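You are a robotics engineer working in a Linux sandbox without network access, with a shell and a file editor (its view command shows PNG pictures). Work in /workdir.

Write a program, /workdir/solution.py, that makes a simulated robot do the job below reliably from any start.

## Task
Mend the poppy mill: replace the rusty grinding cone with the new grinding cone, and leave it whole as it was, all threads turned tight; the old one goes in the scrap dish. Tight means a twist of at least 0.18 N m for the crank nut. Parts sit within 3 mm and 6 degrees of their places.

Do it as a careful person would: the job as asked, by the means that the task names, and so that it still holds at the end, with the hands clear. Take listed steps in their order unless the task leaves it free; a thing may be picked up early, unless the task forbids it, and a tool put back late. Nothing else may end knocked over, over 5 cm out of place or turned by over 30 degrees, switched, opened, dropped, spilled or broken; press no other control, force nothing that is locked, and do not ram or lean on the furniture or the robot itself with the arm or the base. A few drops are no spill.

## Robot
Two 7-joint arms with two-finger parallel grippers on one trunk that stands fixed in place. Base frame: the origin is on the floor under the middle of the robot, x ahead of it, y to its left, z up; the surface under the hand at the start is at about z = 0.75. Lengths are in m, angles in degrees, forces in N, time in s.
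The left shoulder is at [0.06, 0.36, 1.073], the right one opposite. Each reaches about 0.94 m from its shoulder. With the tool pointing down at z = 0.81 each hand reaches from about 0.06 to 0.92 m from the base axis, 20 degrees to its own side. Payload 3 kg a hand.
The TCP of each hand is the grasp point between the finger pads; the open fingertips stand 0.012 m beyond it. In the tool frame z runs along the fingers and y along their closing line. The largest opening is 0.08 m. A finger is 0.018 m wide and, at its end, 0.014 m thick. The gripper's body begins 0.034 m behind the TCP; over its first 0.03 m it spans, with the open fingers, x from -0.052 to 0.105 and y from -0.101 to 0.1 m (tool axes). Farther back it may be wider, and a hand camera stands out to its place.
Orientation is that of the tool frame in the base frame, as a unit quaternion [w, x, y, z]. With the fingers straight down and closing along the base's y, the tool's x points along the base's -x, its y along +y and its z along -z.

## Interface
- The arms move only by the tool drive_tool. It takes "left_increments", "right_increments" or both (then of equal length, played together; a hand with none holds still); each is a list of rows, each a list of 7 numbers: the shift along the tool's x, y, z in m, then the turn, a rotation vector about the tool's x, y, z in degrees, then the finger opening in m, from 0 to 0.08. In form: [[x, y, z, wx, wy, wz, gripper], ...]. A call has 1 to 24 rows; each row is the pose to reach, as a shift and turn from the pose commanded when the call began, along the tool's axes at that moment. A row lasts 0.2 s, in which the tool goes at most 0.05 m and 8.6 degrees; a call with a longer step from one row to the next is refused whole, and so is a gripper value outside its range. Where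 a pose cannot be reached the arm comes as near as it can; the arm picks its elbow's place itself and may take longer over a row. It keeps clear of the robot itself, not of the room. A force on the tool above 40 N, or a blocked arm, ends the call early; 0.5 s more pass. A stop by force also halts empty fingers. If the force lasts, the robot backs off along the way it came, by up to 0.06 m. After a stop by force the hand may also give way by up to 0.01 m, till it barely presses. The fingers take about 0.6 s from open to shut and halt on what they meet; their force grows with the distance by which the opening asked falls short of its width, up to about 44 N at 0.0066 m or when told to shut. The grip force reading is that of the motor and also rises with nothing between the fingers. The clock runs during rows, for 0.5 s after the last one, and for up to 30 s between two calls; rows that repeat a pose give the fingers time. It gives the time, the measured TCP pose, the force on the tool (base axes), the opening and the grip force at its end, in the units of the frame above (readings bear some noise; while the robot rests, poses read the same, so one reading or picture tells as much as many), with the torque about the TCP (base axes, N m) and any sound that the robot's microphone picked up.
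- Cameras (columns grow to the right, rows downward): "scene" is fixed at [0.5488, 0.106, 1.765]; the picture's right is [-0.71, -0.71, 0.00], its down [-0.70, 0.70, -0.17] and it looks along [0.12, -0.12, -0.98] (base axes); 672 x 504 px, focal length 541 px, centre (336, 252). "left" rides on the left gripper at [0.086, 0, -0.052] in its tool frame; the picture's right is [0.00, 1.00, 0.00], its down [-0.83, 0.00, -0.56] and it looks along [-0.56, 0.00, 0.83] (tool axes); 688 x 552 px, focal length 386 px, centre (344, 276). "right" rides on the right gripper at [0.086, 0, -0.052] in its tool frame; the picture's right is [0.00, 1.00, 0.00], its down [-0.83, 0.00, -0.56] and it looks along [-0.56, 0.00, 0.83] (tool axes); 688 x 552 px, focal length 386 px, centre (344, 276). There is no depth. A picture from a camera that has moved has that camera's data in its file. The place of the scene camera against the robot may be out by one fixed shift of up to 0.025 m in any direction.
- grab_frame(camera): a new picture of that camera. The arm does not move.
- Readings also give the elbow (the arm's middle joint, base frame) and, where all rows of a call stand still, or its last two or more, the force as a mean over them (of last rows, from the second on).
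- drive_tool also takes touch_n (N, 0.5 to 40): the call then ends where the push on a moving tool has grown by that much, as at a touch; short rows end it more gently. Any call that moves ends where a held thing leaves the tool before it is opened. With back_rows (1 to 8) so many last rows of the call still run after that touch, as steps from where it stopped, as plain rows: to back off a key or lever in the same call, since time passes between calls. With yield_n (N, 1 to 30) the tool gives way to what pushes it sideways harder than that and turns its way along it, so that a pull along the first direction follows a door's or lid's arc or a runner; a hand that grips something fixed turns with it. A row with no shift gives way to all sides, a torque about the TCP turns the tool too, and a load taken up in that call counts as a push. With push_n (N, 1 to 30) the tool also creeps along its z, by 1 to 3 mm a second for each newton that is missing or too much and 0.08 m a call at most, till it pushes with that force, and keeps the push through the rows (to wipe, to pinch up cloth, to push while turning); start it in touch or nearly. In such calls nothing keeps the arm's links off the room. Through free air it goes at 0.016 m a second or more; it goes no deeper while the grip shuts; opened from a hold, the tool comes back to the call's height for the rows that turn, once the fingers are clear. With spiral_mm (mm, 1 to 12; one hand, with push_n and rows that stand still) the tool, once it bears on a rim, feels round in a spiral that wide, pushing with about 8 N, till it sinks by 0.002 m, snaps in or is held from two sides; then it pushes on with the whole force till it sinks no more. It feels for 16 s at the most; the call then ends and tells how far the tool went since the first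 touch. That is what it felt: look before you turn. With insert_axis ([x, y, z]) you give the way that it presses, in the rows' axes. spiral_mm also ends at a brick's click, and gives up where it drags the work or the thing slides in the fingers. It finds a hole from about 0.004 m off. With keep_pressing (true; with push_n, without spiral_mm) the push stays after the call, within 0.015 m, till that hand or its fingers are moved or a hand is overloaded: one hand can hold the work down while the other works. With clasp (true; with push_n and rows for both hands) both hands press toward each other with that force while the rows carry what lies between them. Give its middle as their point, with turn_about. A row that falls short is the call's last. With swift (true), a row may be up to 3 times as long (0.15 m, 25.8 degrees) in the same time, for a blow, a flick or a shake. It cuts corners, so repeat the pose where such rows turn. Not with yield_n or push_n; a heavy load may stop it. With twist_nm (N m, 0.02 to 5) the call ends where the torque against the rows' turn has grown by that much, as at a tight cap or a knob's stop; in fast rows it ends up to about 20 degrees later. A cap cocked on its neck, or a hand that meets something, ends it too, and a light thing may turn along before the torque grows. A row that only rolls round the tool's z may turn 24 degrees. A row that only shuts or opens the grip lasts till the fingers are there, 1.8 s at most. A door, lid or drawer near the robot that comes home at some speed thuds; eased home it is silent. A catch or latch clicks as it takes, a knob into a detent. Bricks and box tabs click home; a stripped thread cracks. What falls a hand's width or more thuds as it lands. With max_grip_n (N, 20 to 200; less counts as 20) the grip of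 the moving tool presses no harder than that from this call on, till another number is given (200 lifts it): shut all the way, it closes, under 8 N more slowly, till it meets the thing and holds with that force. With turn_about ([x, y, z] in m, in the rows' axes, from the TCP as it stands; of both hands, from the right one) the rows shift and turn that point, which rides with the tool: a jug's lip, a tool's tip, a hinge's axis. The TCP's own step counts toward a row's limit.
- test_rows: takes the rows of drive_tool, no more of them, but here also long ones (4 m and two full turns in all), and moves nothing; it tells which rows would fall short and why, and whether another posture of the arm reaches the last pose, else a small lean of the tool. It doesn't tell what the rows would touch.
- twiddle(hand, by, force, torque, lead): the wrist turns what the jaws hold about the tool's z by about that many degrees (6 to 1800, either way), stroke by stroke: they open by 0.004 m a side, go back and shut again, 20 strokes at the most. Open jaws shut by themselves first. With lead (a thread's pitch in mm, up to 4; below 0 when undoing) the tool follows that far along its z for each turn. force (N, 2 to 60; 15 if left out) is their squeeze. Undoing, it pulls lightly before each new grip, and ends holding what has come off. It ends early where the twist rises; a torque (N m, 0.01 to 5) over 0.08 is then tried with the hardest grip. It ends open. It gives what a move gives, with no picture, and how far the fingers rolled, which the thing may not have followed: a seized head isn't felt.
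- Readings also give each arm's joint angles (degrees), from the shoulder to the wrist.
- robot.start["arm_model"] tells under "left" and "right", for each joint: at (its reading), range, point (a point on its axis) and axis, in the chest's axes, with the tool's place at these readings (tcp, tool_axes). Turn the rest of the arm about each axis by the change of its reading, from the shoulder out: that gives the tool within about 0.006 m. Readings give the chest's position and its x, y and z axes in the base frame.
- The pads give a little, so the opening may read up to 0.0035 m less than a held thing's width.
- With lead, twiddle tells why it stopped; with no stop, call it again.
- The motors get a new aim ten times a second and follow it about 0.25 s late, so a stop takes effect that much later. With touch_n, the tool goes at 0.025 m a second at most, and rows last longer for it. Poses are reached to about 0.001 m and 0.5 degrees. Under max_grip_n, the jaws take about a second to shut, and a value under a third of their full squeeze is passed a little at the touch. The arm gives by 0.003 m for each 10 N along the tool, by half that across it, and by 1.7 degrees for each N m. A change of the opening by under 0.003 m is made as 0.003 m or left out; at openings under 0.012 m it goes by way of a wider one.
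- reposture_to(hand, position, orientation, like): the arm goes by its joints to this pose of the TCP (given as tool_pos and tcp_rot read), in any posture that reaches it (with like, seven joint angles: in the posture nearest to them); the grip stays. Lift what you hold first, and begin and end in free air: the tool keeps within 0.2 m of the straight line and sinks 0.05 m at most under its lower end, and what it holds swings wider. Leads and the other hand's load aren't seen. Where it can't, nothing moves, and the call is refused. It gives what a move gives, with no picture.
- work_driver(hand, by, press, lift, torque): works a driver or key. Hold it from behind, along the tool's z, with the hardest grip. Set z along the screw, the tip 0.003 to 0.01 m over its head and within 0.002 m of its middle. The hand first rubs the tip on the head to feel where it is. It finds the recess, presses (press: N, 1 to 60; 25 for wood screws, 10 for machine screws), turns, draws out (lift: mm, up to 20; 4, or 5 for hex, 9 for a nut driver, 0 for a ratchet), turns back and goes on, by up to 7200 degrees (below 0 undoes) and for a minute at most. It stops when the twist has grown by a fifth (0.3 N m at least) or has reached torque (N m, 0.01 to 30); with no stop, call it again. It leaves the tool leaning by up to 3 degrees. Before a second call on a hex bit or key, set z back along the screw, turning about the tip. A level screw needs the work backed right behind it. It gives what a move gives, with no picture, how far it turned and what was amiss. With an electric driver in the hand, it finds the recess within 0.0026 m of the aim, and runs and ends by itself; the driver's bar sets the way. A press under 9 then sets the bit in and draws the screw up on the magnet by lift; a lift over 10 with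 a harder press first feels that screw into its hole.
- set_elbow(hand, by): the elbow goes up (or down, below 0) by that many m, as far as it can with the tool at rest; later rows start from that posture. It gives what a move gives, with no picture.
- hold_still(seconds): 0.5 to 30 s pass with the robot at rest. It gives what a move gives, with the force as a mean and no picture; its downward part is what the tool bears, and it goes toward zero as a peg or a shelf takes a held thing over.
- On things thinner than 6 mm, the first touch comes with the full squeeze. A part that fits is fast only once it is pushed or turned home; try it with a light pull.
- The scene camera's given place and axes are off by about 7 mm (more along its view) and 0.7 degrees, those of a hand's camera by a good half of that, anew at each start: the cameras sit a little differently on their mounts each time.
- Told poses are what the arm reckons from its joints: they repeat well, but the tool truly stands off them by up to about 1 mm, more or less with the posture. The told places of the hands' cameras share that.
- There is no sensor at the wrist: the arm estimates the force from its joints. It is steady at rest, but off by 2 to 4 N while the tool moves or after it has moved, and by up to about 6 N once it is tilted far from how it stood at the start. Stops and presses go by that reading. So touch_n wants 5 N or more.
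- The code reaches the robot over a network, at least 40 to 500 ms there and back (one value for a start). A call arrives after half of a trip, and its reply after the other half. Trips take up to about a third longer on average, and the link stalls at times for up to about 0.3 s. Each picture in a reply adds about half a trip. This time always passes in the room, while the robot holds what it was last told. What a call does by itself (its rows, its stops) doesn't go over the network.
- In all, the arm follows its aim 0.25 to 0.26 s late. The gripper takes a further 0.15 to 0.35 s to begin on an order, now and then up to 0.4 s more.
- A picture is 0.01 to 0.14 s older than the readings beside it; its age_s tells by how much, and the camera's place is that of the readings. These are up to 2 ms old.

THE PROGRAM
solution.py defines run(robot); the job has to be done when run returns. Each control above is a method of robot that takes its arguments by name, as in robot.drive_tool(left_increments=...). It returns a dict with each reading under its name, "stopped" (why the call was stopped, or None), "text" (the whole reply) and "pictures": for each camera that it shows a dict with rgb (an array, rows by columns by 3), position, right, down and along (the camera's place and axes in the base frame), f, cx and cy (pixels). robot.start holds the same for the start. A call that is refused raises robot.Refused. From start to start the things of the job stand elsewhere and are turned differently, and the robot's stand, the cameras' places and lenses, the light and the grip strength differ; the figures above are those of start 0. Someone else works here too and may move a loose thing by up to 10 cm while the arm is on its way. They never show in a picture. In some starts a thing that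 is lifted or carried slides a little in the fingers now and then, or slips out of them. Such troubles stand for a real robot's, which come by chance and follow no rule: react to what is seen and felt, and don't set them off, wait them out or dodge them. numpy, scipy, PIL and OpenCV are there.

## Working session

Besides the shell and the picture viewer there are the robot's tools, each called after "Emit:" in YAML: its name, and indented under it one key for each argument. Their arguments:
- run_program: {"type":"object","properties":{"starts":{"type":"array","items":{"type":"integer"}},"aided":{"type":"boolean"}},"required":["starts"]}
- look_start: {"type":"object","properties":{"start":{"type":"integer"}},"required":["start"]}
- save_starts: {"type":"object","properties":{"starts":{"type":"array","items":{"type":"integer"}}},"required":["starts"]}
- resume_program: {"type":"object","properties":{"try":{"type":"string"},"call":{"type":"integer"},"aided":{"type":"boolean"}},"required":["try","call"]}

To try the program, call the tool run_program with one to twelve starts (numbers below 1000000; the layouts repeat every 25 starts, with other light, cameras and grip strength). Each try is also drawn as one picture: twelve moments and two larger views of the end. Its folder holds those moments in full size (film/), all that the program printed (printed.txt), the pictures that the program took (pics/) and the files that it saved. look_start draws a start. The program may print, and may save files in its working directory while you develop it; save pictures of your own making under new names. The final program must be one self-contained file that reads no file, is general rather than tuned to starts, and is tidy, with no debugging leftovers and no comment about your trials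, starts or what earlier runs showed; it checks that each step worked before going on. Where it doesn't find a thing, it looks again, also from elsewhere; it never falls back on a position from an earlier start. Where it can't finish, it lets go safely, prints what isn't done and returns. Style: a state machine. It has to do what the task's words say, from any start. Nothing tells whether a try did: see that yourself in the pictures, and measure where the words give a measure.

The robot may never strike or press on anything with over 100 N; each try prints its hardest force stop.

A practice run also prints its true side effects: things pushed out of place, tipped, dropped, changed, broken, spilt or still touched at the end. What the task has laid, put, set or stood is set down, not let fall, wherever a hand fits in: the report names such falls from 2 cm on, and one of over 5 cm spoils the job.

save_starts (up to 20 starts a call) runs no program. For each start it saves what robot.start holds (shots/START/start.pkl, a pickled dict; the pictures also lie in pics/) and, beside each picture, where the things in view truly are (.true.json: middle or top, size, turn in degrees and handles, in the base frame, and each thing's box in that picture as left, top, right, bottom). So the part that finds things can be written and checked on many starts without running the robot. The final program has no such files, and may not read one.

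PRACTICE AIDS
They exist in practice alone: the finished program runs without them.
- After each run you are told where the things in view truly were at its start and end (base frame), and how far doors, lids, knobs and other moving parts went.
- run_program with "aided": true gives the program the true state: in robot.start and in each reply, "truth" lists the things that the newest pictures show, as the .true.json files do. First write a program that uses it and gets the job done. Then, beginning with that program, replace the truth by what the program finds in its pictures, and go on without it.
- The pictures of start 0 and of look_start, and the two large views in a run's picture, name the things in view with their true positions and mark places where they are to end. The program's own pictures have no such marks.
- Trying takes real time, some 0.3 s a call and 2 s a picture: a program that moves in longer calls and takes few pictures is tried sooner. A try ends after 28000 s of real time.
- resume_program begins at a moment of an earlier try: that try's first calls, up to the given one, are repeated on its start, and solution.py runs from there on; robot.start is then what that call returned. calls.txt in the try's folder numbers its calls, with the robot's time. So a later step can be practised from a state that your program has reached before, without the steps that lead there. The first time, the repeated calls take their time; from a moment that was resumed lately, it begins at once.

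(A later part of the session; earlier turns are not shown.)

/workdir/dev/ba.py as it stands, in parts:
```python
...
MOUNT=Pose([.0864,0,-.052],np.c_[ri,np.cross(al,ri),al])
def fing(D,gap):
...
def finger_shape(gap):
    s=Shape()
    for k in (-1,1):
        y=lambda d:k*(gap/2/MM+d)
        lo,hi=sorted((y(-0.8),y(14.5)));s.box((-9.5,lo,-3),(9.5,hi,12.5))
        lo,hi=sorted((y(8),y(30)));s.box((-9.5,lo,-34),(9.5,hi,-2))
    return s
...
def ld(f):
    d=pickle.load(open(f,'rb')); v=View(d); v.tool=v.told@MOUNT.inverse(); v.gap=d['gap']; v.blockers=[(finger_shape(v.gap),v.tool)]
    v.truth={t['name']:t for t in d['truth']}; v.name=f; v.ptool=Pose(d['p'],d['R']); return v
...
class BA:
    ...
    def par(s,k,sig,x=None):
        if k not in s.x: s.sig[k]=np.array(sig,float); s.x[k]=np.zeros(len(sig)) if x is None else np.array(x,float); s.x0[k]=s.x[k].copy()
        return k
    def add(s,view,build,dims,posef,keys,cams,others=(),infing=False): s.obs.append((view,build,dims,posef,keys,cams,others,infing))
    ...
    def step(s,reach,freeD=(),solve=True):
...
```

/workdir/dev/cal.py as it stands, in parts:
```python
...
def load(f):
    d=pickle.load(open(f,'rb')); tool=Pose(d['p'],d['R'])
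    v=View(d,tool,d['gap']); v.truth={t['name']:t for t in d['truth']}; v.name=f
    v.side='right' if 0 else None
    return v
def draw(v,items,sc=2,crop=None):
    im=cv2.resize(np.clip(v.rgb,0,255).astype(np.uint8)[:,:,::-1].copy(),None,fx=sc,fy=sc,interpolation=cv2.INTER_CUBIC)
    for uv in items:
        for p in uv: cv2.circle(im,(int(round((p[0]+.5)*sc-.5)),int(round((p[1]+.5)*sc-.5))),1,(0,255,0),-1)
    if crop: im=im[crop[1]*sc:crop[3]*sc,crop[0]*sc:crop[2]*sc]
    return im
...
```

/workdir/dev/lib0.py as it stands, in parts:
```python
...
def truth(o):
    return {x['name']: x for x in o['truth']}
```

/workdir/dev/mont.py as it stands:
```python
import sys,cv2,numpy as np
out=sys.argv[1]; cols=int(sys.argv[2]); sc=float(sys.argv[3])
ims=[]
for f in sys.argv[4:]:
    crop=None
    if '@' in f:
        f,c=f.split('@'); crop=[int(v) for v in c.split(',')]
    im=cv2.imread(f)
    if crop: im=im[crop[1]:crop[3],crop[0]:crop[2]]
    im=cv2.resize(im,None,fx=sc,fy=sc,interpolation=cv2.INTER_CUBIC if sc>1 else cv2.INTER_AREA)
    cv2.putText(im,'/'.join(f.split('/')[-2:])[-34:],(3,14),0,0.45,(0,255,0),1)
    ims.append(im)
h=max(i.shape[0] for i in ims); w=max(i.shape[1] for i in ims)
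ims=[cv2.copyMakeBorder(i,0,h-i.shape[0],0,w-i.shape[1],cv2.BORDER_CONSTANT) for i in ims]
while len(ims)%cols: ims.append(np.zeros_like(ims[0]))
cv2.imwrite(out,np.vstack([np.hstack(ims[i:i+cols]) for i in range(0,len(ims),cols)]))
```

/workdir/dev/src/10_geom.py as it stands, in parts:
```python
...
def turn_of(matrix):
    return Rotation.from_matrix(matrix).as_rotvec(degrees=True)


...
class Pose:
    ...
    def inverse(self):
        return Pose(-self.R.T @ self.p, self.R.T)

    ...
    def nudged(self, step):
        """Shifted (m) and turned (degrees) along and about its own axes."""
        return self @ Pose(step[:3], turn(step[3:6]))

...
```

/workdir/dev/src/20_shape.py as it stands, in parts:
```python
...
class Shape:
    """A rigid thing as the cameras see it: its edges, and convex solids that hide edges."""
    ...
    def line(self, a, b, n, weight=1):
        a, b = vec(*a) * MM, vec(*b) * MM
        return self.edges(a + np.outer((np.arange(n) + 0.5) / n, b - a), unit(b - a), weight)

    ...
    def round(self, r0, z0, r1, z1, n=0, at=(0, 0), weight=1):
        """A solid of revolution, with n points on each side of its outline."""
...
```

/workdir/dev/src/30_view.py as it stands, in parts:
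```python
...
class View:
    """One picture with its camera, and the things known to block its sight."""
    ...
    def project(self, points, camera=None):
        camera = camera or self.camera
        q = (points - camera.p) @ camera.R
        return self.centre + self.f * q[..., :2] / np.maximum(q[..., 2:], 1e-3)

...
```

View /workdir/dev/m1.png

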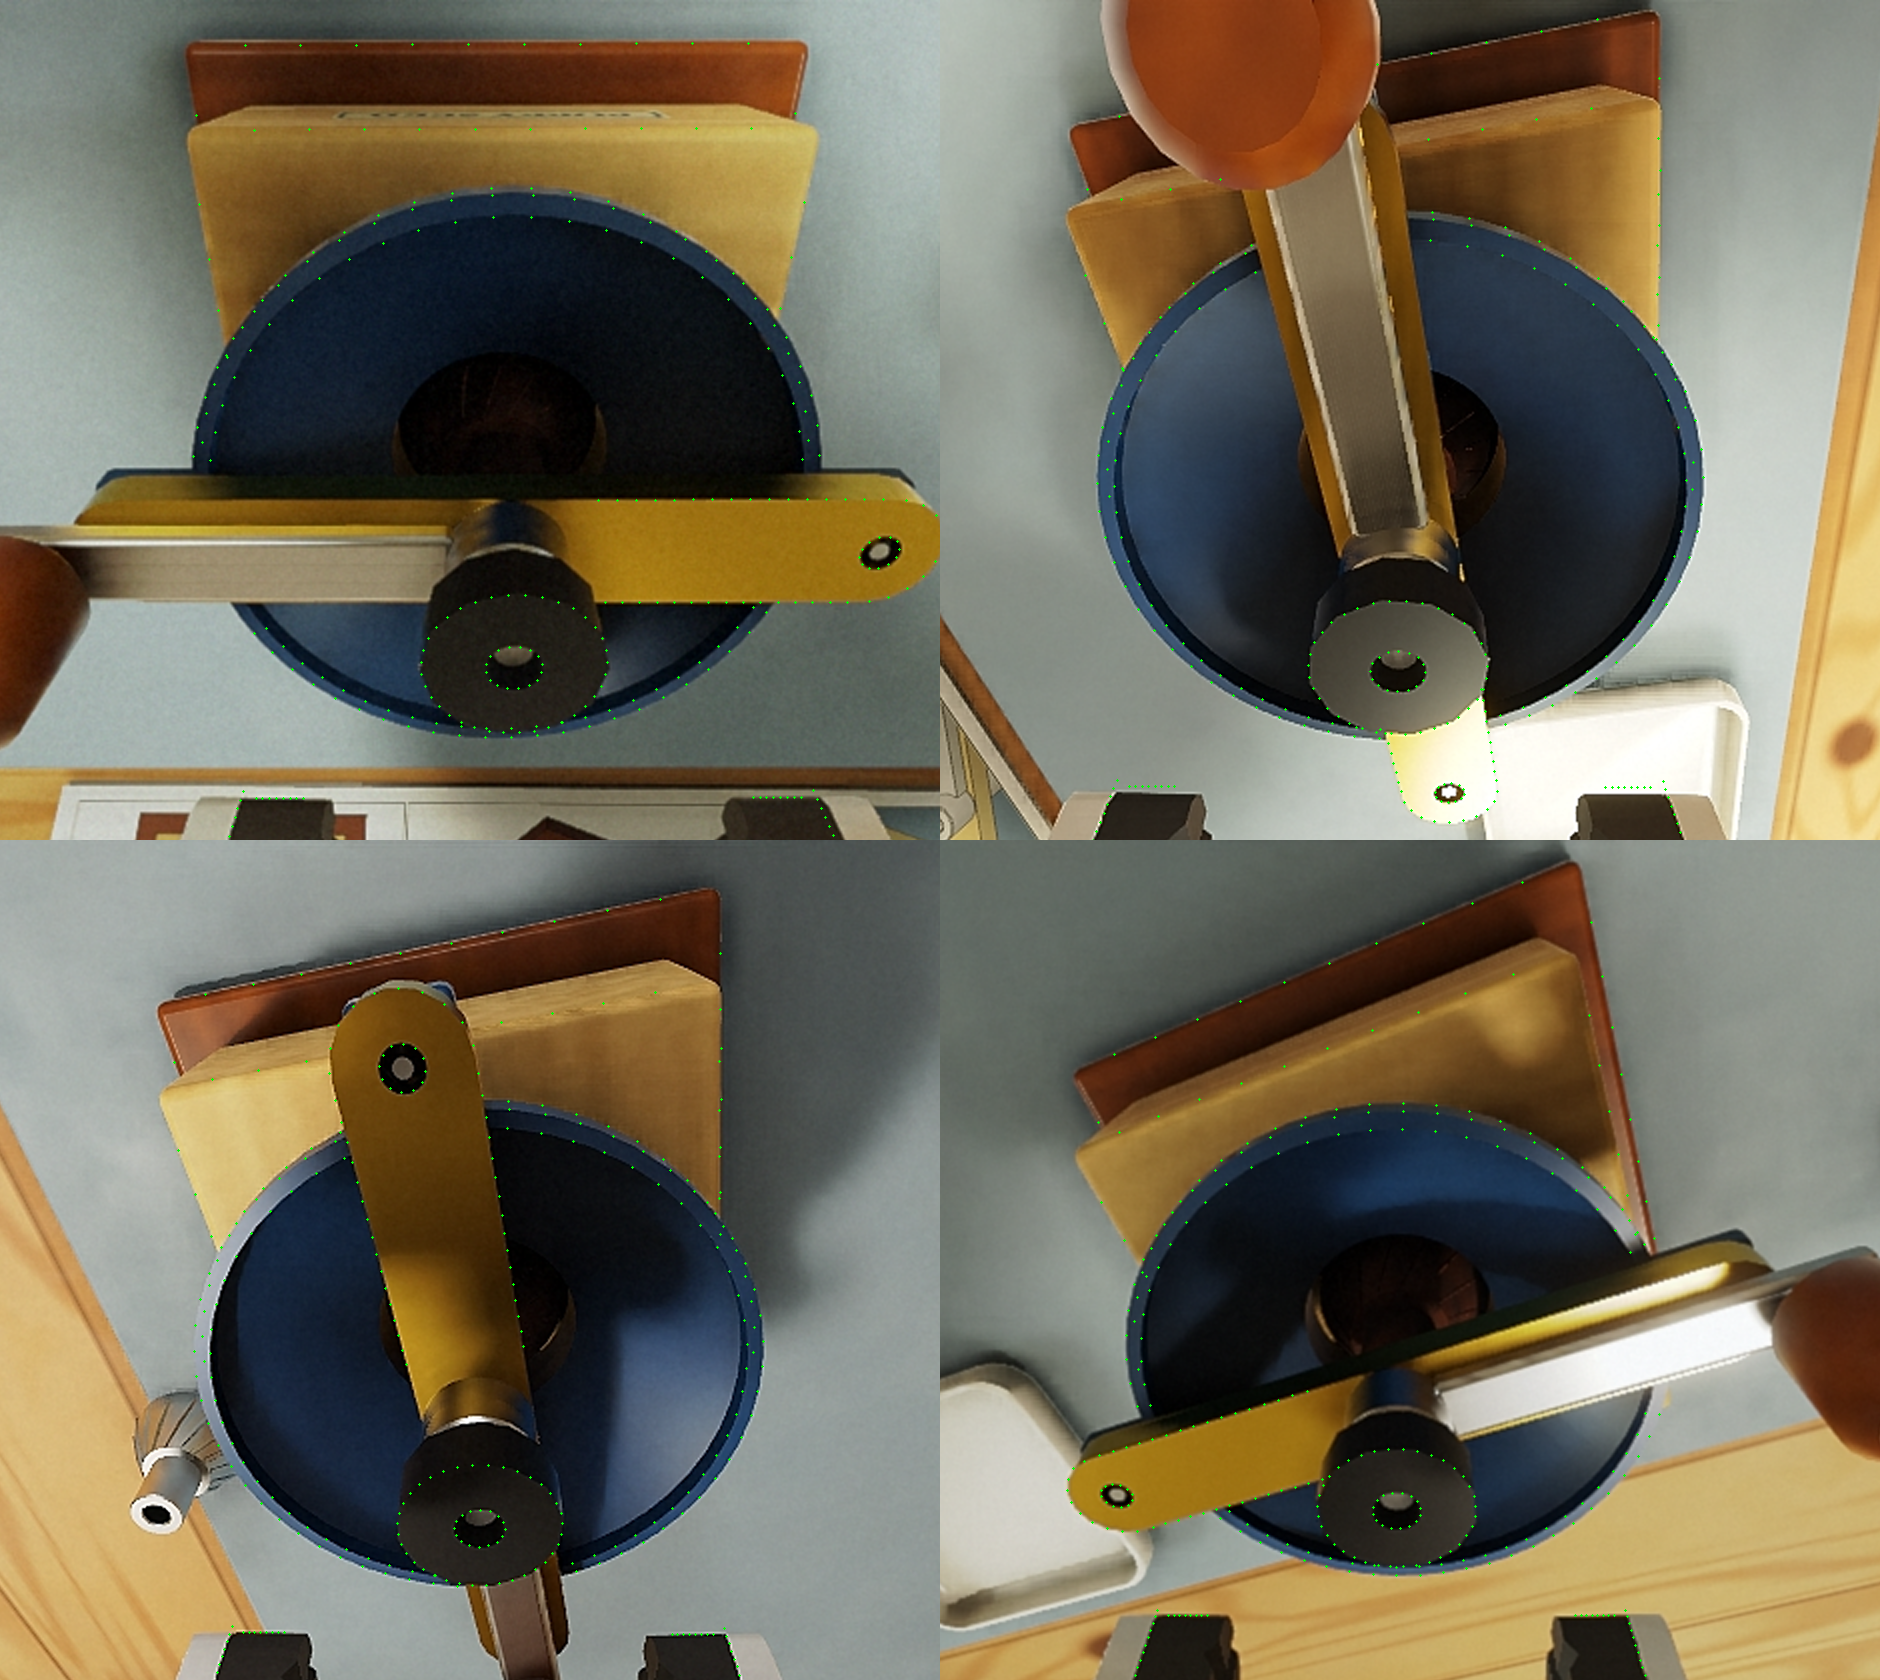

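```bash
cd /workdir/dev; cat > ba3.py <<'E'
from ba2 import *
Dn,X=pickle.load(open('ba2.pkl','rb')); D.update(Dn)
B=BA(); groups={}
M='ro ri zl rl bx by bz kx ky kz bw bl bh pin nr nh zr bt'.split()
S=[1,2,3,4,5,6,7,8,9,10,19,20]
for s in S:
    vs=[ld(f'../runs/009_start{s}/m{i}.pkl') for i in range(5)]; groups[s]=vs
    ck=B.par(('cam',s),[.004]*3+[.4]*3); B.x[ck]=X[ck]
    mk=B.par(('mill',s),[.001,.001,.0007,.05,.05,.1]); B.x[mk]=X[mk]
    m=vec(*vs[1].truth['poppy mill']['centre'][:2],.762)
    for i,v in enumerate(vs):
        vk=B.par(('v',s,i),[.0002]*3+[.03]*3); B.x[vk]=X[vk]
        B.add(v,mill,M,lambda x,m=m,mk=mk,vk=vk:Pose(m).nudged(x[mk]).nudged(x[vk]),[mk,vk],[ck])
for r,fd in[(6,[]),(4,[]),(3,M),(2,M),(2,M)]: B.step(r,fd)
print({k:round(float(D[k]),2) for k in M})
for s in groups: print(s,B.x['cam',s]*([1e3]*3+[1]*3),B.x['mill',s]*([1e3]*3+[1]*3),np.array([B.x['v',s,i][:3] for i in range(5)]).std(0)*1e3,groups[s][0].f,[v.gap for v in groups[s]])
print(np.mean([B.x['cam',s]*([1e3]*3+[1]*3) for s in groups],0))
pickle.dump((D,B.x),open('ba3.pkl','wb'))
ims=[]
D.update(ft=11,fb=-4,ffx=-9)
for s in S:
    v=groups[s][2]; ims.append(draw(v,[v.project(v.tool(fing(D,v.gap).points))],sc=2,crop=(150,370,540,520)))
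cv2.imwrite('m1.png',np.vstack([np.hstack(ims[i:i+2]) for i in range(0,12,2)]))
E
time python3 ba3.py
```

```text
reach 6 inl 0.856 mad 0.21
reach 4 inl 0.882 mad 0.19
reach 3 inl 0.888 mad 0.18
reach 2 inl 0.897 mad 0.17
reach 2 inl 0.899 mad 0.17
{'ro': 57.91, 'ri': 54.83, 'zl': 99.22, 'rl': 57.93, 'bx': 74.84, 'by': 74.78, 'bz': 7.56, 'kx': 61.88, 'ky': 61.8, 'kz': 58.02, 'bw': 11.16, 'bl': 66.59, 'bh': 3.45, 'pin': 66.99, 'nr': 13.73, 'nh': 4.21, 'zr': 104.95, 'bt': 114.03}
1 [-6.75  2.89  9.57 -0.06 -0.12  0.01] [ 0.5   0.34  0.19  0.02 -0.03 -0.03] [0.05 0.13 0.14] 386.4 [0.045, 0.045, 0.045, 0.045, 0.045]
2 [ 2.72  1.2  -3.56 -0.07 -0.19  0.05] [ 0.25  0.11 -0.11 -0.06  0.01  0.03] [0.15 0.26 0.2 ] 386.4 [0.0448, 0.0448, 0.0448, 0.0448, 0.0448]
3 [ 1.67  2.81  4.7   0.08  0.18 -0.16] [-1.14 -0.99  0.09 -0.02  0.08 -0.01] [0.31 0.41 0.73] 386.4 [0.045, 0.045, 0.045, 0.045, 0.045]
4 [-2.7  -4.23 -4.17 -0.21 -0.03 -0.19] [-0.89 -0.24 -0.04 -0.04  0.05  0.01] [0.09 0.07 0.14] 386.4 [0.045, 0.045, 0.045, 0.045, 0.045]
5 [-4.09  1.98 -3.67 -0.11 -0.14 -0.49] [-0.23 -0.59 -0.12  0.01 -0.04 -0.04] [0.04 0.07 0.11] 386.4 [0.0449, 0.0449, 0.0449, 0.0449, 0.0449]
6 [-0.25  7.38 -1.59 -0.01 -0.11 -0.45] [ 0.22 -0.81 -0.17 -0.1   0.01 -0.01] [0.07 0.03 0.2 ] 386.4 [0.0449, 0.0449, 0.0449, 0.0449, 0.0449]
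7 [-0.81 -2.39 -4.14 -0.25 -0.24 -0.08] [ 0.44 -0.53 -0.06 -0.11 -0.08  0.03] [0.17 0.12 0.28] 386.4 [0.0451, 0.0451, 0.0451, 0.0451, 0.0451]
8 [  2.4    0.01 -12.04   0.15  -0.04   0.18] [-0.52 -0.34 -0.3  -0.1   0.07  0.01] [0.03 0.08 0.12] 386.4 [0.0451, 0.0451, 0.0451, 0.0451, 0.0451]
9 [-3.05  1.31  3.5   0.2  -0.27  0.18] [ 0.09 -0.16  0.07 -0.02 -0.01  0.03] [0.11 0.14 0.23] 386.4 [0.0449, 0.0449, 0.0449, 0.0449, 0.0449]
10 [ 2.24  0.04 -2.89  0.03  0.24  0.23] [ 0.25 -0.55 -0.08 -0.01 -0.01 -0.01] [0.11 0.1  0.12] 386.4 [0.045, 0.045, 0.045, 0.045, 0.045]
19 [  6.75   1.05 -11.75   0.03  -0.08  -0.25] [-0.41 -0.69 -0.32  0.    0.03  0.18] [0.23 0.36 0.22] 386.4 [0.0451, 0.0451, 0.0451, 0.0451, 0.0451]
20 [-0.14 -1.28 -4.48  0.1   0.42  0.33] [-0.58 -0.97 -0.08 -0.06  0.09  0.02] [0.11 0.07 0.26] 386.4 [0.0448, 0.0448, 0.0448, 0.0448, 0.0448]
[-0.17  0.9  -2.54 -0.01 -0.03 -0.05]
real	0m16.411s
user	0m15.893s
sys	0m0.667s
```

View /workdir/dev/m1.png

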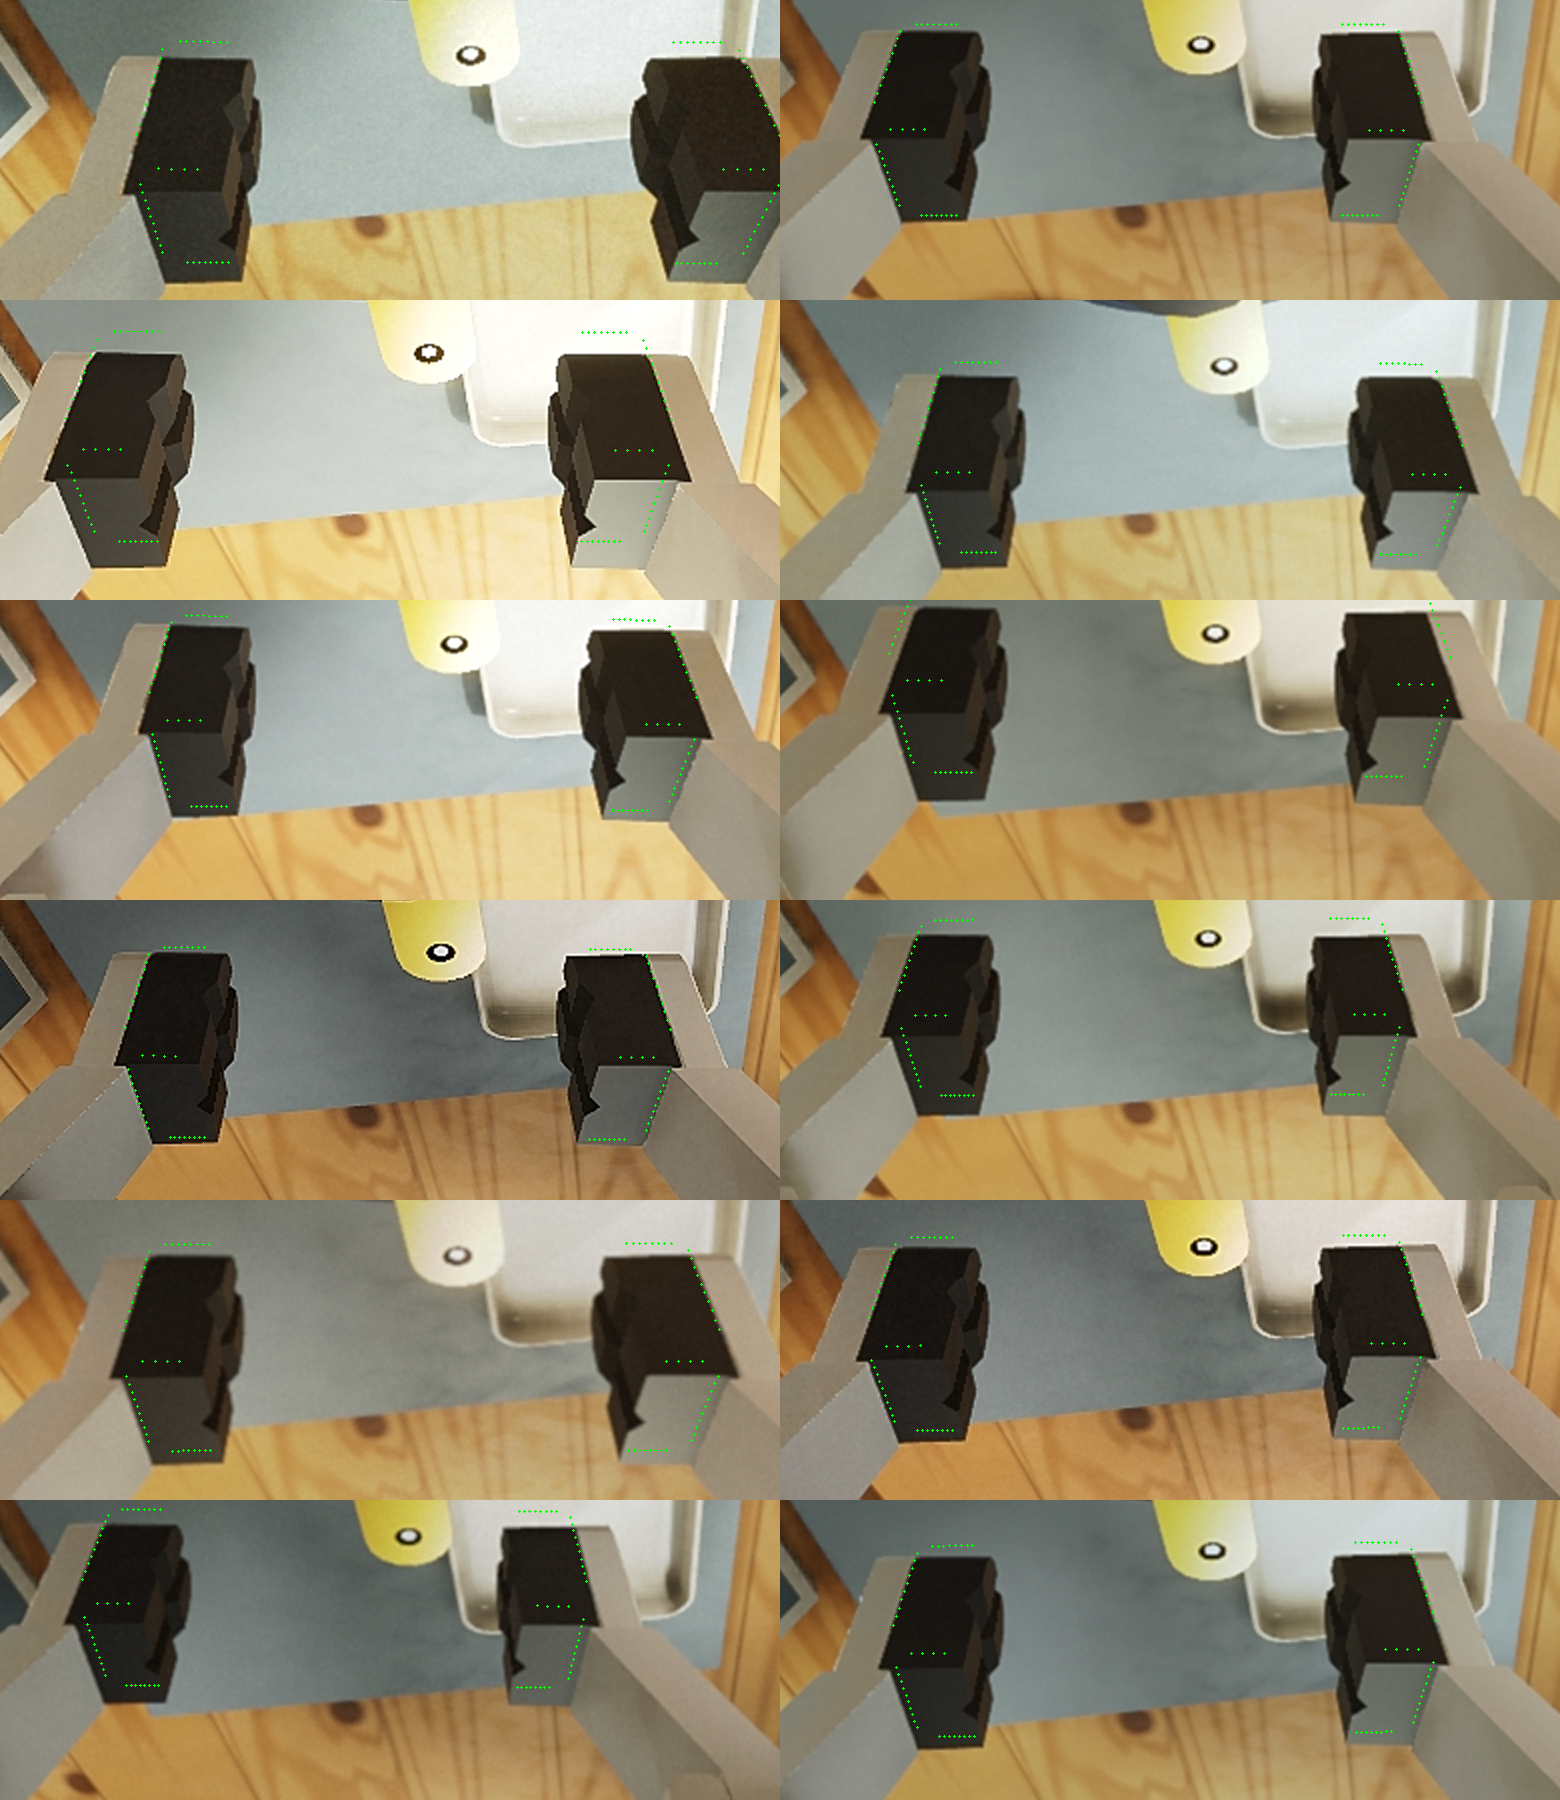

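```bash
cd /workdir/dev; cat > t2.py <<'E'
from ba import *
for s in [1,2,3,4,5,6,7,8,9,10,19,20]:
    st=pickle.load(open(f'../shots/{s}/start.pkl','rb')); out=[]
    for h in('left','right'):
        q=st[h+'_tcp_rot']; tool=Pose(st[h+'_tool_pos'],Rotation.from_quat([*q[1:],q[0]]).as_matrix())
        m=MOUNT.inverse()@tool.inverse()@View(st['pictures'][h]).told; out.append(np.r_[m.p*1e3,turn_of(m.R)])
    o=[]
    for i in range(5):
        v=ld(f'../runs/009_start{s}/m{i}.pkl'); m=v.ptool.inverse()@v.tool; o.append(m.p*1e3)
    print(s,*out,'|',*np.round(o,1))
print(st['left_tool_pos'],st['left_tcp_rot'],st['text'][:600])
E
python3 t2.py; cat e7.py
```

```text
1 [ 0.3  -0.08 -0.06 -0.07  0.04  0.09] [ 0.6   0.27  0.67 -0.07  0.04  0.08] | [-0.2  0.7  0.4] [-0.3  0.4  0.5] [-0.5 -0.3  0.5] [0.9 0.1 0.4] [1.2 0.2 0.3]
2 [-0.03  0.02 -0.2   0.04 -0.06 -0.03] [ 0.7   0.02 -0.2   0.07 -0.03 -0.09] | [ 0.  -0.2  0.5] [-0.2  0.1  0.6] [0.4 0.4 0.2] [-0.8 -0.4 -0.2] [-0.   0.  -0.6]
3 [-0.3   0.14  0.33  0.05  0.04  0.01] [-0.7  -0.24 -0.19 -0.01  0.05 -0.02] | [ 1.2 -0.9  1.1] [ 0.2 -0.6  2.3] [0.6 0.1 0.2] [-0.3 -0.3  0.4] [-1.   0.4  0.5]
4 [-0.2  -0.08 -0.06  0.08 -0.05  0.01] [ 0.4  -0.61 -0.17  0.05 -0.08  0.02] | [0.7 0.5 1.5] [0.7 0.3 1.6] [-0.1  0.4  0.6] [ 0.  -1.   0.4] [-0.  -0.4  0.1]
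5 [ 0.1   0.06 -0.08 -0.1  -0.05  0.07] [-0.4  -0.5   0.02 -0.09 -0.02  0.05] | [ 0.3 -0.3  0.1] [ 0.1 -0.4  0.3] [0.2 0.1 0. ] [-0.3 -0.2  0. ] [-0.8  0.1  0.4]
6 [-0.3  -3.09 -0.26  0.05 -0.16 -0.01] [-0.3  -0.58 -0.03 -0.   -0.15  0.01] | [ 2.4 -0.1  1.3] [ 2.5 -0.7  1.4] [ 3.1 -0.1  1.7] [ 1.6 -0.1  1.2] [2.4 0.9 1.5]
7 [ 0.    0.1  -0.14 -0.06 -0.12 -0.05] [ 0.77 -0.43  0.28 -0.15 -0.17 -0.04] | [ 0.1 -0.1 -0.2] [ 0.1  0.1 -0.3] [-0.3  0.5  1.4] [ 0.   0.1 -0.3] [-0.2 -0.2  0. ]
8 [ 0.14  0.28  1.72 -0.05 -0.04 -0.03] [ 0.5   0.19  0.61 -0.   -0.01 -0.04] | [-0.7  0.6  1.3] [-1.1  0.3  0.9] [-0.7  0.1  1.5] [-1.4 -0.3  1.7] [-1.3  0.2  1. ]
9 [ 0.1   0.08  0.06 -0.03 -0.08  0.09] [ 0.1   0.12  0.53 -0.12 -0.12  0.03] | [-0.2 -0.1  0.3] [-0.2  0.2 -0.6] [ 0.1 -0.5 -0.1] [ 0.3  0.4 -0. ] [-0.1 -0.6  0.3]
10 [-0.3   0.3   0.09 -0.03 -0.03  0.03] [-0.5  -0.66 -0.09 -0.08 -0.02  0.01] | [ 0.2 -0.5 -0.4] [-0.   0.1  0.5] [ 0.1 -0.5 -0.2] [-0.7 -0.1  0. ] [ 0.3 -0.  -0.1]
19 [-0.1  -0.22  2.11 -0.1  -0.02 -0.05] [-0.37 -0.86 -0.34 -0.06  0.07 -0.09] | [-1.2 -1.1  2. ] [-0.8 -0.2  2.4] [-0.7 -0.1  1.6] [-0.8  0.4  1.7] [-1.2 -0.1  1.5]
20 [-0.2  -0.24  0.17 -0.05 -0.06 -0.01] [-0.4  -0.66 -0.09  0.03 -0.01 -0.09] | [-0.6  0.9  0.8] [0.  0.1 0.8] [ 0.1 -0.4 -0.6] [ 0.   0.4 -0.6] [ 0.2  0.2 -0.1]
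[0.5659, 0.2917, 1.0876] [-0.001, 0.0, 1.0, 0.0] clock: 0.0
left_tool_pos: [0.5659, 0.2917, 1.0876]
left_tcp_rot: [-0.001, 0.0, 1.0, 0.0]
left_contact_force: [0.0, 0.0, 0.0]
left_wrist_torque: [0.0, 0.0, -0.01]
left_finger_gap: 0.0802
left_grasp_force: 0.1
left_joint angles: [4.2, -7.0, 3.3, 124.2, 0.5, 62.8, 7.3]
left_elbow: [0.1029, 0.3521, 1.3971]
right_tool_pos: [0.5192, -0.1864, 1.1497]
right_tcp_rot: [0.0, 0.0, 1.0, 0.0]
right_contact_force: [-0.1, -0.1, 0.1]
right_wrist_torque: [0.01, -0.02, 0.0]
right_finger_gap: 0.0802
right_grasp_force: 0.0
right_joint angles: [13.4, -12.5, 6.8, 120.8, 1.5, 71.7, 19.4]
right_elbow: [0.069, -0.348, 
def both(a, b, pa, pb):
    rows = {}
    n = int(np.ceil(max(np.linalg.norm(pa - a.cp), np.linalg.norm(pb - b.cp)) / 0.045))
    for arm, p in ((a, pa), (b, pb)):
        d = arm.cR.T @ (p - arm.cp); arm.cp = p
        rows[arm.side + '_increments'] = [[float(v) for v in d * k / n] + [0, 0, 0, arm.g] for k in range(1, n + 1)]
    o = a.r.drive_tool(**rows); a.take(o); b.take(o)
SH = {'left': np.array([0.06, 0.36]), 'right': np.array([0.06, -0.36])}
def run(robot):
    L = Arm(robot, 'left'); R = Arm(robot, 'right'); T = truth(robot.start)
    both(L, R, np.array([0.40, 0.46, 1.08]), np.array([0.40, -0.46, 1.08]))
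    L.snap('s0', 'scene'); T.update(L.T); L.tr('grinding cone', 'scrap dish')
    x, y, _ = T['crank nut']['centre']
    a = L if y > 0 else R
    a.move([x - .06, y, 0.99], down(0), g=0.045); a.snap('m0'); a.log('m0')
    a.move([x, y, 0.945]); a.snap('m1'); a.log('m1')
    a.roll(80); a.snap('m2'); a.roll(-180); a.snap('m3'); a.roll(-100); a.snap('m4'); a.log('m4'); a.roll(200)
    a.tr('grinding cone', 'scrap dish')
    if a is L:
        c = np.array(T['grinding cone']['centre'])
        if np.linalg.norm(c[:2] - SH['left']) > 0.785:
            both(L, R, np.array([0.45, 0.40, 1.05]), np.array([c[0] - 0.02, c[1], 1.0])); a = R
    c = np.array(T['grinding cone']['centre'])
    a.move([c[0] - 0.03, c[1], 0.95], g=0.045); a.snap('k0'); a.tr('grinding cone')
    for k in range(3):
        c = np.array(a.T['grinding cone']['centre'])
        yaw = 0 if abs(c[0] - x) > 0.11 or abs(c[1] - y) > 0.2 else -90
        a.move([c[0], c[1], 0.95], down(yaw)); a.move([c[0], c[1], 0.85]); a.snap(f'k1{k}'); a.tr('grinding cone')
        if np.linalg.norm(np.array(a.T['grinding cone']['centre']) - c) < 0.002: break
    a.move([c[0], c[1], c[2] + 0.0255], step=0.02, touch_n=8); a.log('at cone'); a.grip(0, max_grip_n=30); a.log('grip'); a.snap('k2'); a.tr('grinding cone')
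    a.move([c[0], c[1], 0.96]); a.log('lift'); a.snap('k3'); a.tr('grinding cone')
    a.move([x - 0.25, y, 0.96], down(0)); a.log('carry'); a.snap('k4'); a.tr('grinding cone')
    a.move([x - 0.25, y, 0.81]); a.log('low'); a.snap('k5'); a.tr('grinding cone')
    a.move([x - 0.25, y, 0.79], step=0.003, touch_n=6); a.log('down')
    a.grip(0.045); a.move(a.cp + [0, 0, 0.05]); a.snap('k6'); a.tr('grinding cone', 'scrap dish'); a.snap('s1', 'scene')
```

```bash
cd /workdir/dev; cat >> ba2.py <<'E'
_M={}
def mount(s,h):
    if (s,h) not in _M:
        st=pickle.load(open(f'../shots/{s}/start.pkl','rb'))
        q=st[h+'_tcp_rot']; tool=Pose(st[h+'_tool_pos'],Rotation.from_quat([*q[1:],q[0]]).as_matrix())
        m=tool.inverse()@View(st['pictures'][h]).told; _M[s,h]=Pose(m.p,MOUNT.R)
    return _M[s,h]
def ld2(f,s,h):
    v=ld(f); v.tool=v.told@mount(s,h).inverse(); v.blockers=[(finger_shape(v.gap),v.tool)]; return v
E
cat > ba4.py <<'E'
from ba2 import *
Dn,X=pickle.load(open('ba3.pkl','rb')); D.update(Dn); D.update(ft=9.5,fb=-5.3,ffx=-7.5,fd1=9.4,fd1b=9.3,fd2=8.5,fd2b=8.5,fx=9.,ff=-5.3)
def fing(D,gap):
    s=Shape()
    for k in (-1,1):
        y=lambda d:k*(gap/2/MM+d)
        s.line((D['fx'],y(2),D['ft']),(D['fx'],y(8.0),D['ft']),8)
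        s.line((D['fx'],y(D['fd1']),-4),(D['fx'],y(D['fd1b']),8),10)
        s.line((7,y(D['fd2']),D['fb']),(-6,y(D['fd2b']),D['fb']),10)
        s.line((D['ffx'],y(1.5),D['fb']),(D['ffx'],y(6.5),D['fb']),8)
        s.line((D['fx'],y(2),D['fb']),(D['fx'],y(7),D['fb']),4,0.5)
    return s
if __name__=='__main__':
    B=BA(); groups={}
    F=['ft','fb','fd1','fd1b','fd2','fd2b','ffx','fx']; M='ro ri zl rl bx by bz kx ky kz bw bl bh pin nr nh zr bt'.split()
    S=[1,2,3,4,5,6,7,8,9,10,19,20]
    for s in S:
        y=ld(f'../runs/009_start{s}/m1.pkl').truth['poppy mill']['centre'][1]; h='left' if y>0 else 'right'
        vs=[ld2(f'../runs/009_start{s}/m{i}.pkl',s,h) for i in range(5)]; groups[s]=vs
        ck=B.par(('cam',s),[.005]*3+[.4]*3); B.x[ck]=X[ck]
        mk=B.par(('mill',s),[.001,.001,.001,.05,.05,.1]); B.x[mk]=X[mk]
        tk=B.par(('tool',s),[.0003]*3+[.03]*3)
        m=vec(*vs[1].truth['poppy mill']['centre'][:2],.762)
        for i,v in enumerate(vs):
            vk=B.par(('v',s,i),[.0002]*3+[.03]*3); B.x[vk]=X[vk]
            B.add(v,mill,M,lambda x,m=m,mk=mk,vk=vk:Pose(m).nudged(x[mk]).nudged(x[vk]),[mk,vk],[ck])
            B.add(v,lambda D,g=v.gap:fing(D,g),F,lambda x,v=v,tk=tk:v.tool.nudged(x[tk]),[tk],[ck],infing=True)
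    for r,fd in[(12,F),(10,F),(8,F),(6,F),(4,F),(3,F+M),(3,F+M),(2,F+M),(2,F+M)]: B.step(r,fd)
    print({k:round(float(D[k]),2) for k in F+M})
    for s in groups: print(s,B.x['cam',s]*([1e3]*3+[1]*3),B.x['mill',s]*([1e3]*3+[1]*3),B.x['tool',s][:3]*1e3,np.array([B.x['v',s,i][:3] for i in range(5)]).std(0)*1e3)
    pickle.dump((D,B.x),open('ba4.pkl','wb'))
    ims=[]
    for s in S[:8]:
        v=groups[s][2]; ims.append(draw(v,[t[1] for t in B.stats if t[0] is v],sc=2,crop=(170,370,570,520)))
    cv2.imwrite('m1.png',np.vstack([np.hstack(ims[i:i+2]) for i in range(0,8,2)]))
E
time python3 ba4.py
```

```text
reach 12 inl 0.698 mad 0.31
reach 10 inl 0.851 mad 0.23
reach 8 inl 0.888 mad 0.2
reach 6 inl 0.907 mad 0.18
reach 4 inl 0.919 mad 0.17
reach 3 inl 0.922 mad 0.16
reach 3 inl 0.921 mad 0.16
reach 2 inl 0.922 mad 0.16
reach 2 inl 0.922 mad 0.16
{'ft': 8.65, 'fb': -6.22, 'fd1': 8.99, 'fd1b': 8.97, 'fd2': 7.88, 'fd2b': 7.87, 'ffx': -7.4, 'fx': 9.89, 'ro': 57.93, 'ri': 54.85, 'zl': 99.33, 'rl': 57.98, 'bx': 74.9, 'by': 74.84, 'bz': 7.37, 'kx': 61.91, 'ky': 61.83, 'kz': 57.98, 'bw': 11.16, 'bl': 66.61, 'bh': 3.45, 'pin': 67.01, 'nr': 13.73, 'nh': 4.22, 'zr': 104.93, 'bt': 114.02}
1 [-6.81  2.72  9.61 -0.11 -0.11  0.07] [ 0.58  0.43  0.19  0.05 -0.04 -0.04] [-0.6   0.61 -0.01] [0.09 0.15 0.07]
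2 [ 2.57  1.34 -3.77 -0.06 -0.14 -0.05] [ 0.25  0.13  0.1  -0.06  0.01  0.13] [ 0.18 -0.01  0.02] [0.14 0.26 0.2 ]
3 [ 1.81  2.15  5.74  0.1   0.15 -0.14] [-1.12 -0.98 -1.19 -0.02  0.08 -0.04] [ 0.15 -0.64 -0.12] [0.31 0.41 0.73]
4 [-2.64 -4.2  -4.05 -0.18 -0.06 -0.1 ] [-0.9  -0.26 -0.2  -0.03  0.06 -0.07] [ 0.47  0.35 -0.01] [0.09 0.1  0.14]
5 [-3.97  2.2  -3.9  -0.09 -0.17 -0.47] [-0.21 -0.59  0.13  0.01 -0.03 -0.07] [ 0.4  -0.33  0.03] [0.03 0.09 0.1 ]
6 [-0.22  7.74 -2.11  0.   -0.12 -0.45] [ 0.22 -0.81  0.41 -0.1   0.01 -0.01] [ 0.17 -0.09  0.06] [0.07 0.04 0.2 ]
7 [-0.87 -2.07 -4.6  -0.23 -0.22 -0.12] [ 0.44 -0.53  0.42 -0.11 -0.08  0.06] [-0.02  0.06  0.05] [0.16 0.12 0.28]
8 [  2.15  -0.34 -11.64   0.15   0.04   0.02] [-0.53 -0.33 -0.88 -0.1   0.07  0.17] [-0.3   0.15 -0.05] [0.06 0.09 0.12]
9 [-3.07  1.27  3.51  0.2  -0.27  0.17] [ 0.09 -0.16 -0.   -0.02 -0.01  0.05] [-0.04  0.2  -0.01] [0.1  0.15 0.22]
10 [ 2.19 -0.01 -2.94  0.03  0.26  0.16] [ 0.24 -0.54 -0.11 -0.01 -0.01  0.05] [-0.35 -0.12 -0.  ] [0.12 0.1  0.12]
19 [  6.74   1.16 -12.05   0.03  -0.08  -0.24] [-0.41 -0.7  -0.06 -0.    0.03  0.17] [-0.29  0.07  0.03] [0.22 0.37 0.22]
20 [-0.14 -1.22 -4.53  0.12  0.44  0.29] [-0.57 -0.96 -0.07 -0.06  0.09  0.06] [ 0.23 -0.26  0.  ] [0.11 0.07 0.26]
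real	0m25.012s
user	0m24.349s
sys	0m0.725s
```

View /workdir/dev/m1.png

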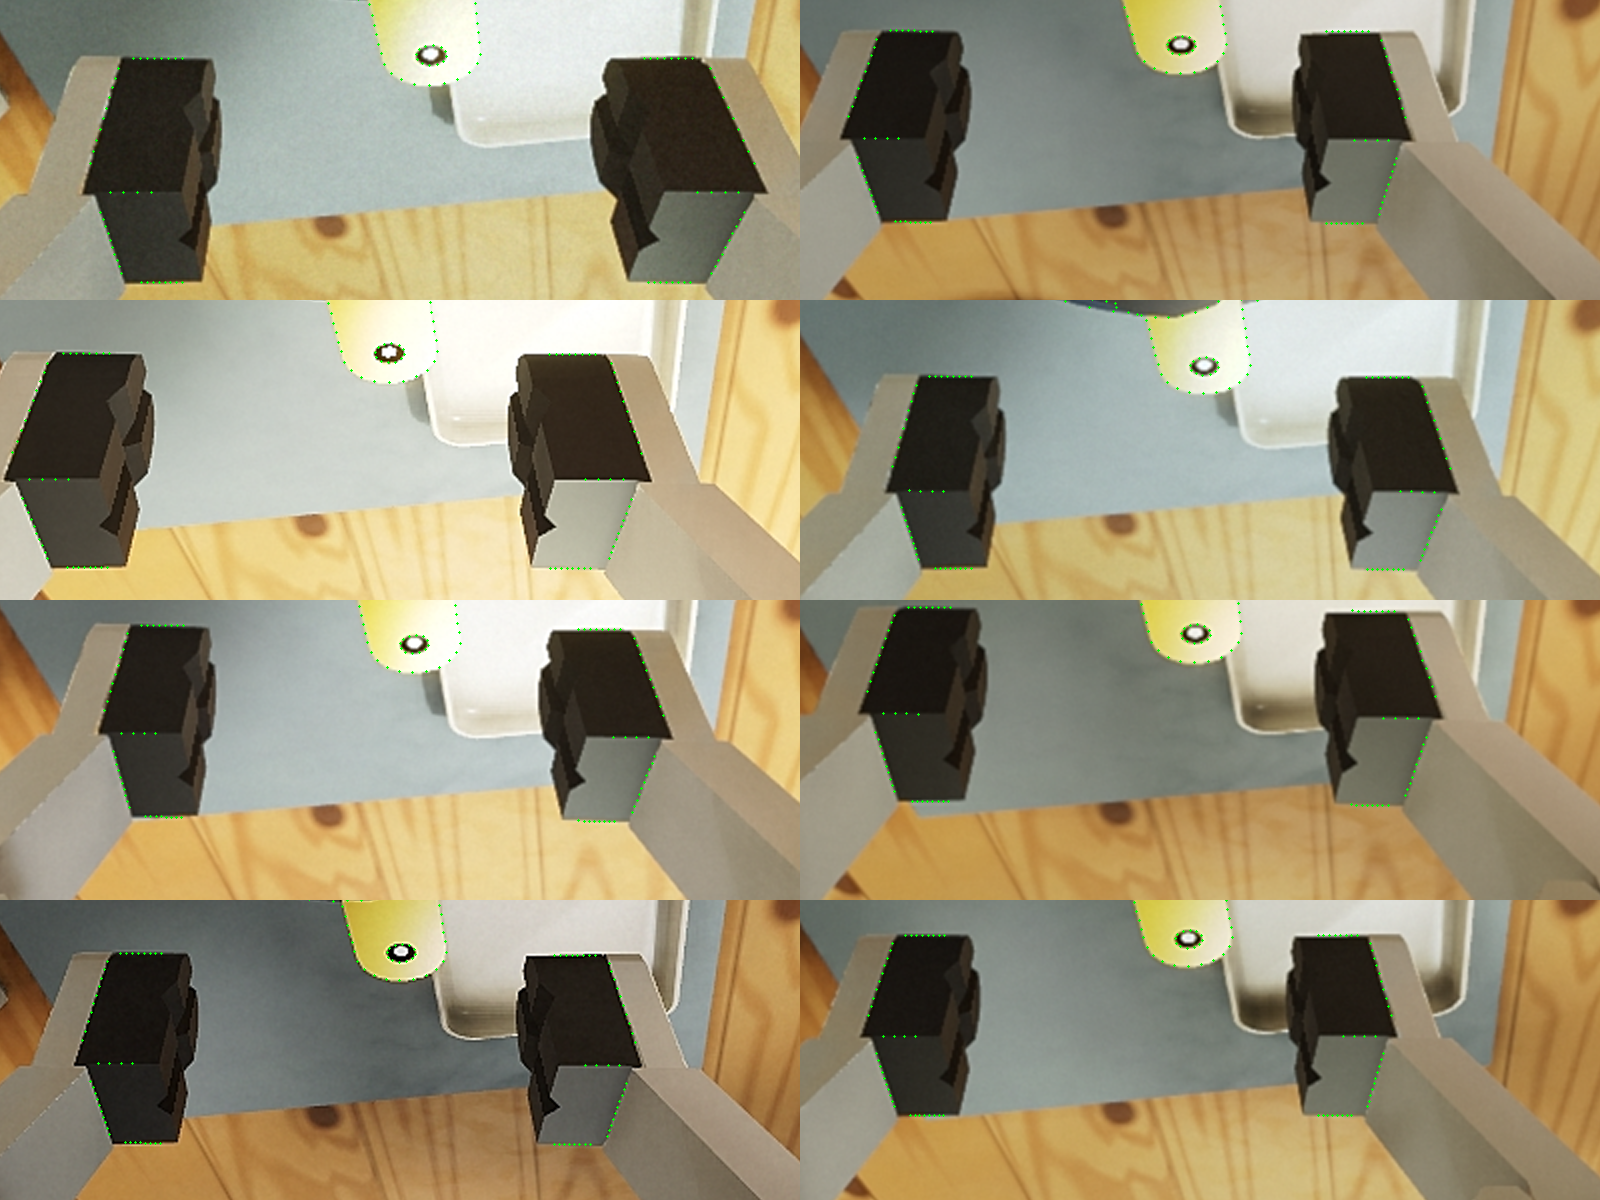

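```bash
cd /workdir; python3 dev/mont.py dev/m1.png 3 2 runs/009_start2/k2.png@200,230,500,530 runs/009_start5/k10.png@200,150,500,450 runs/009_start7/k2.png@200,230,500,530 runs/009_start2/m1.png@30,180,330,480 runs/009_start2/m4.png@380,120,688,420 runs/006_start0/c5.png@200,220,500,520 runs/006_start0/e1.png@60,150,360,450 runs/006_start0/e2.png@180,100,480,400 runs/007_start0/k10.png@200,180,500,520
```

```text
(no output)
```

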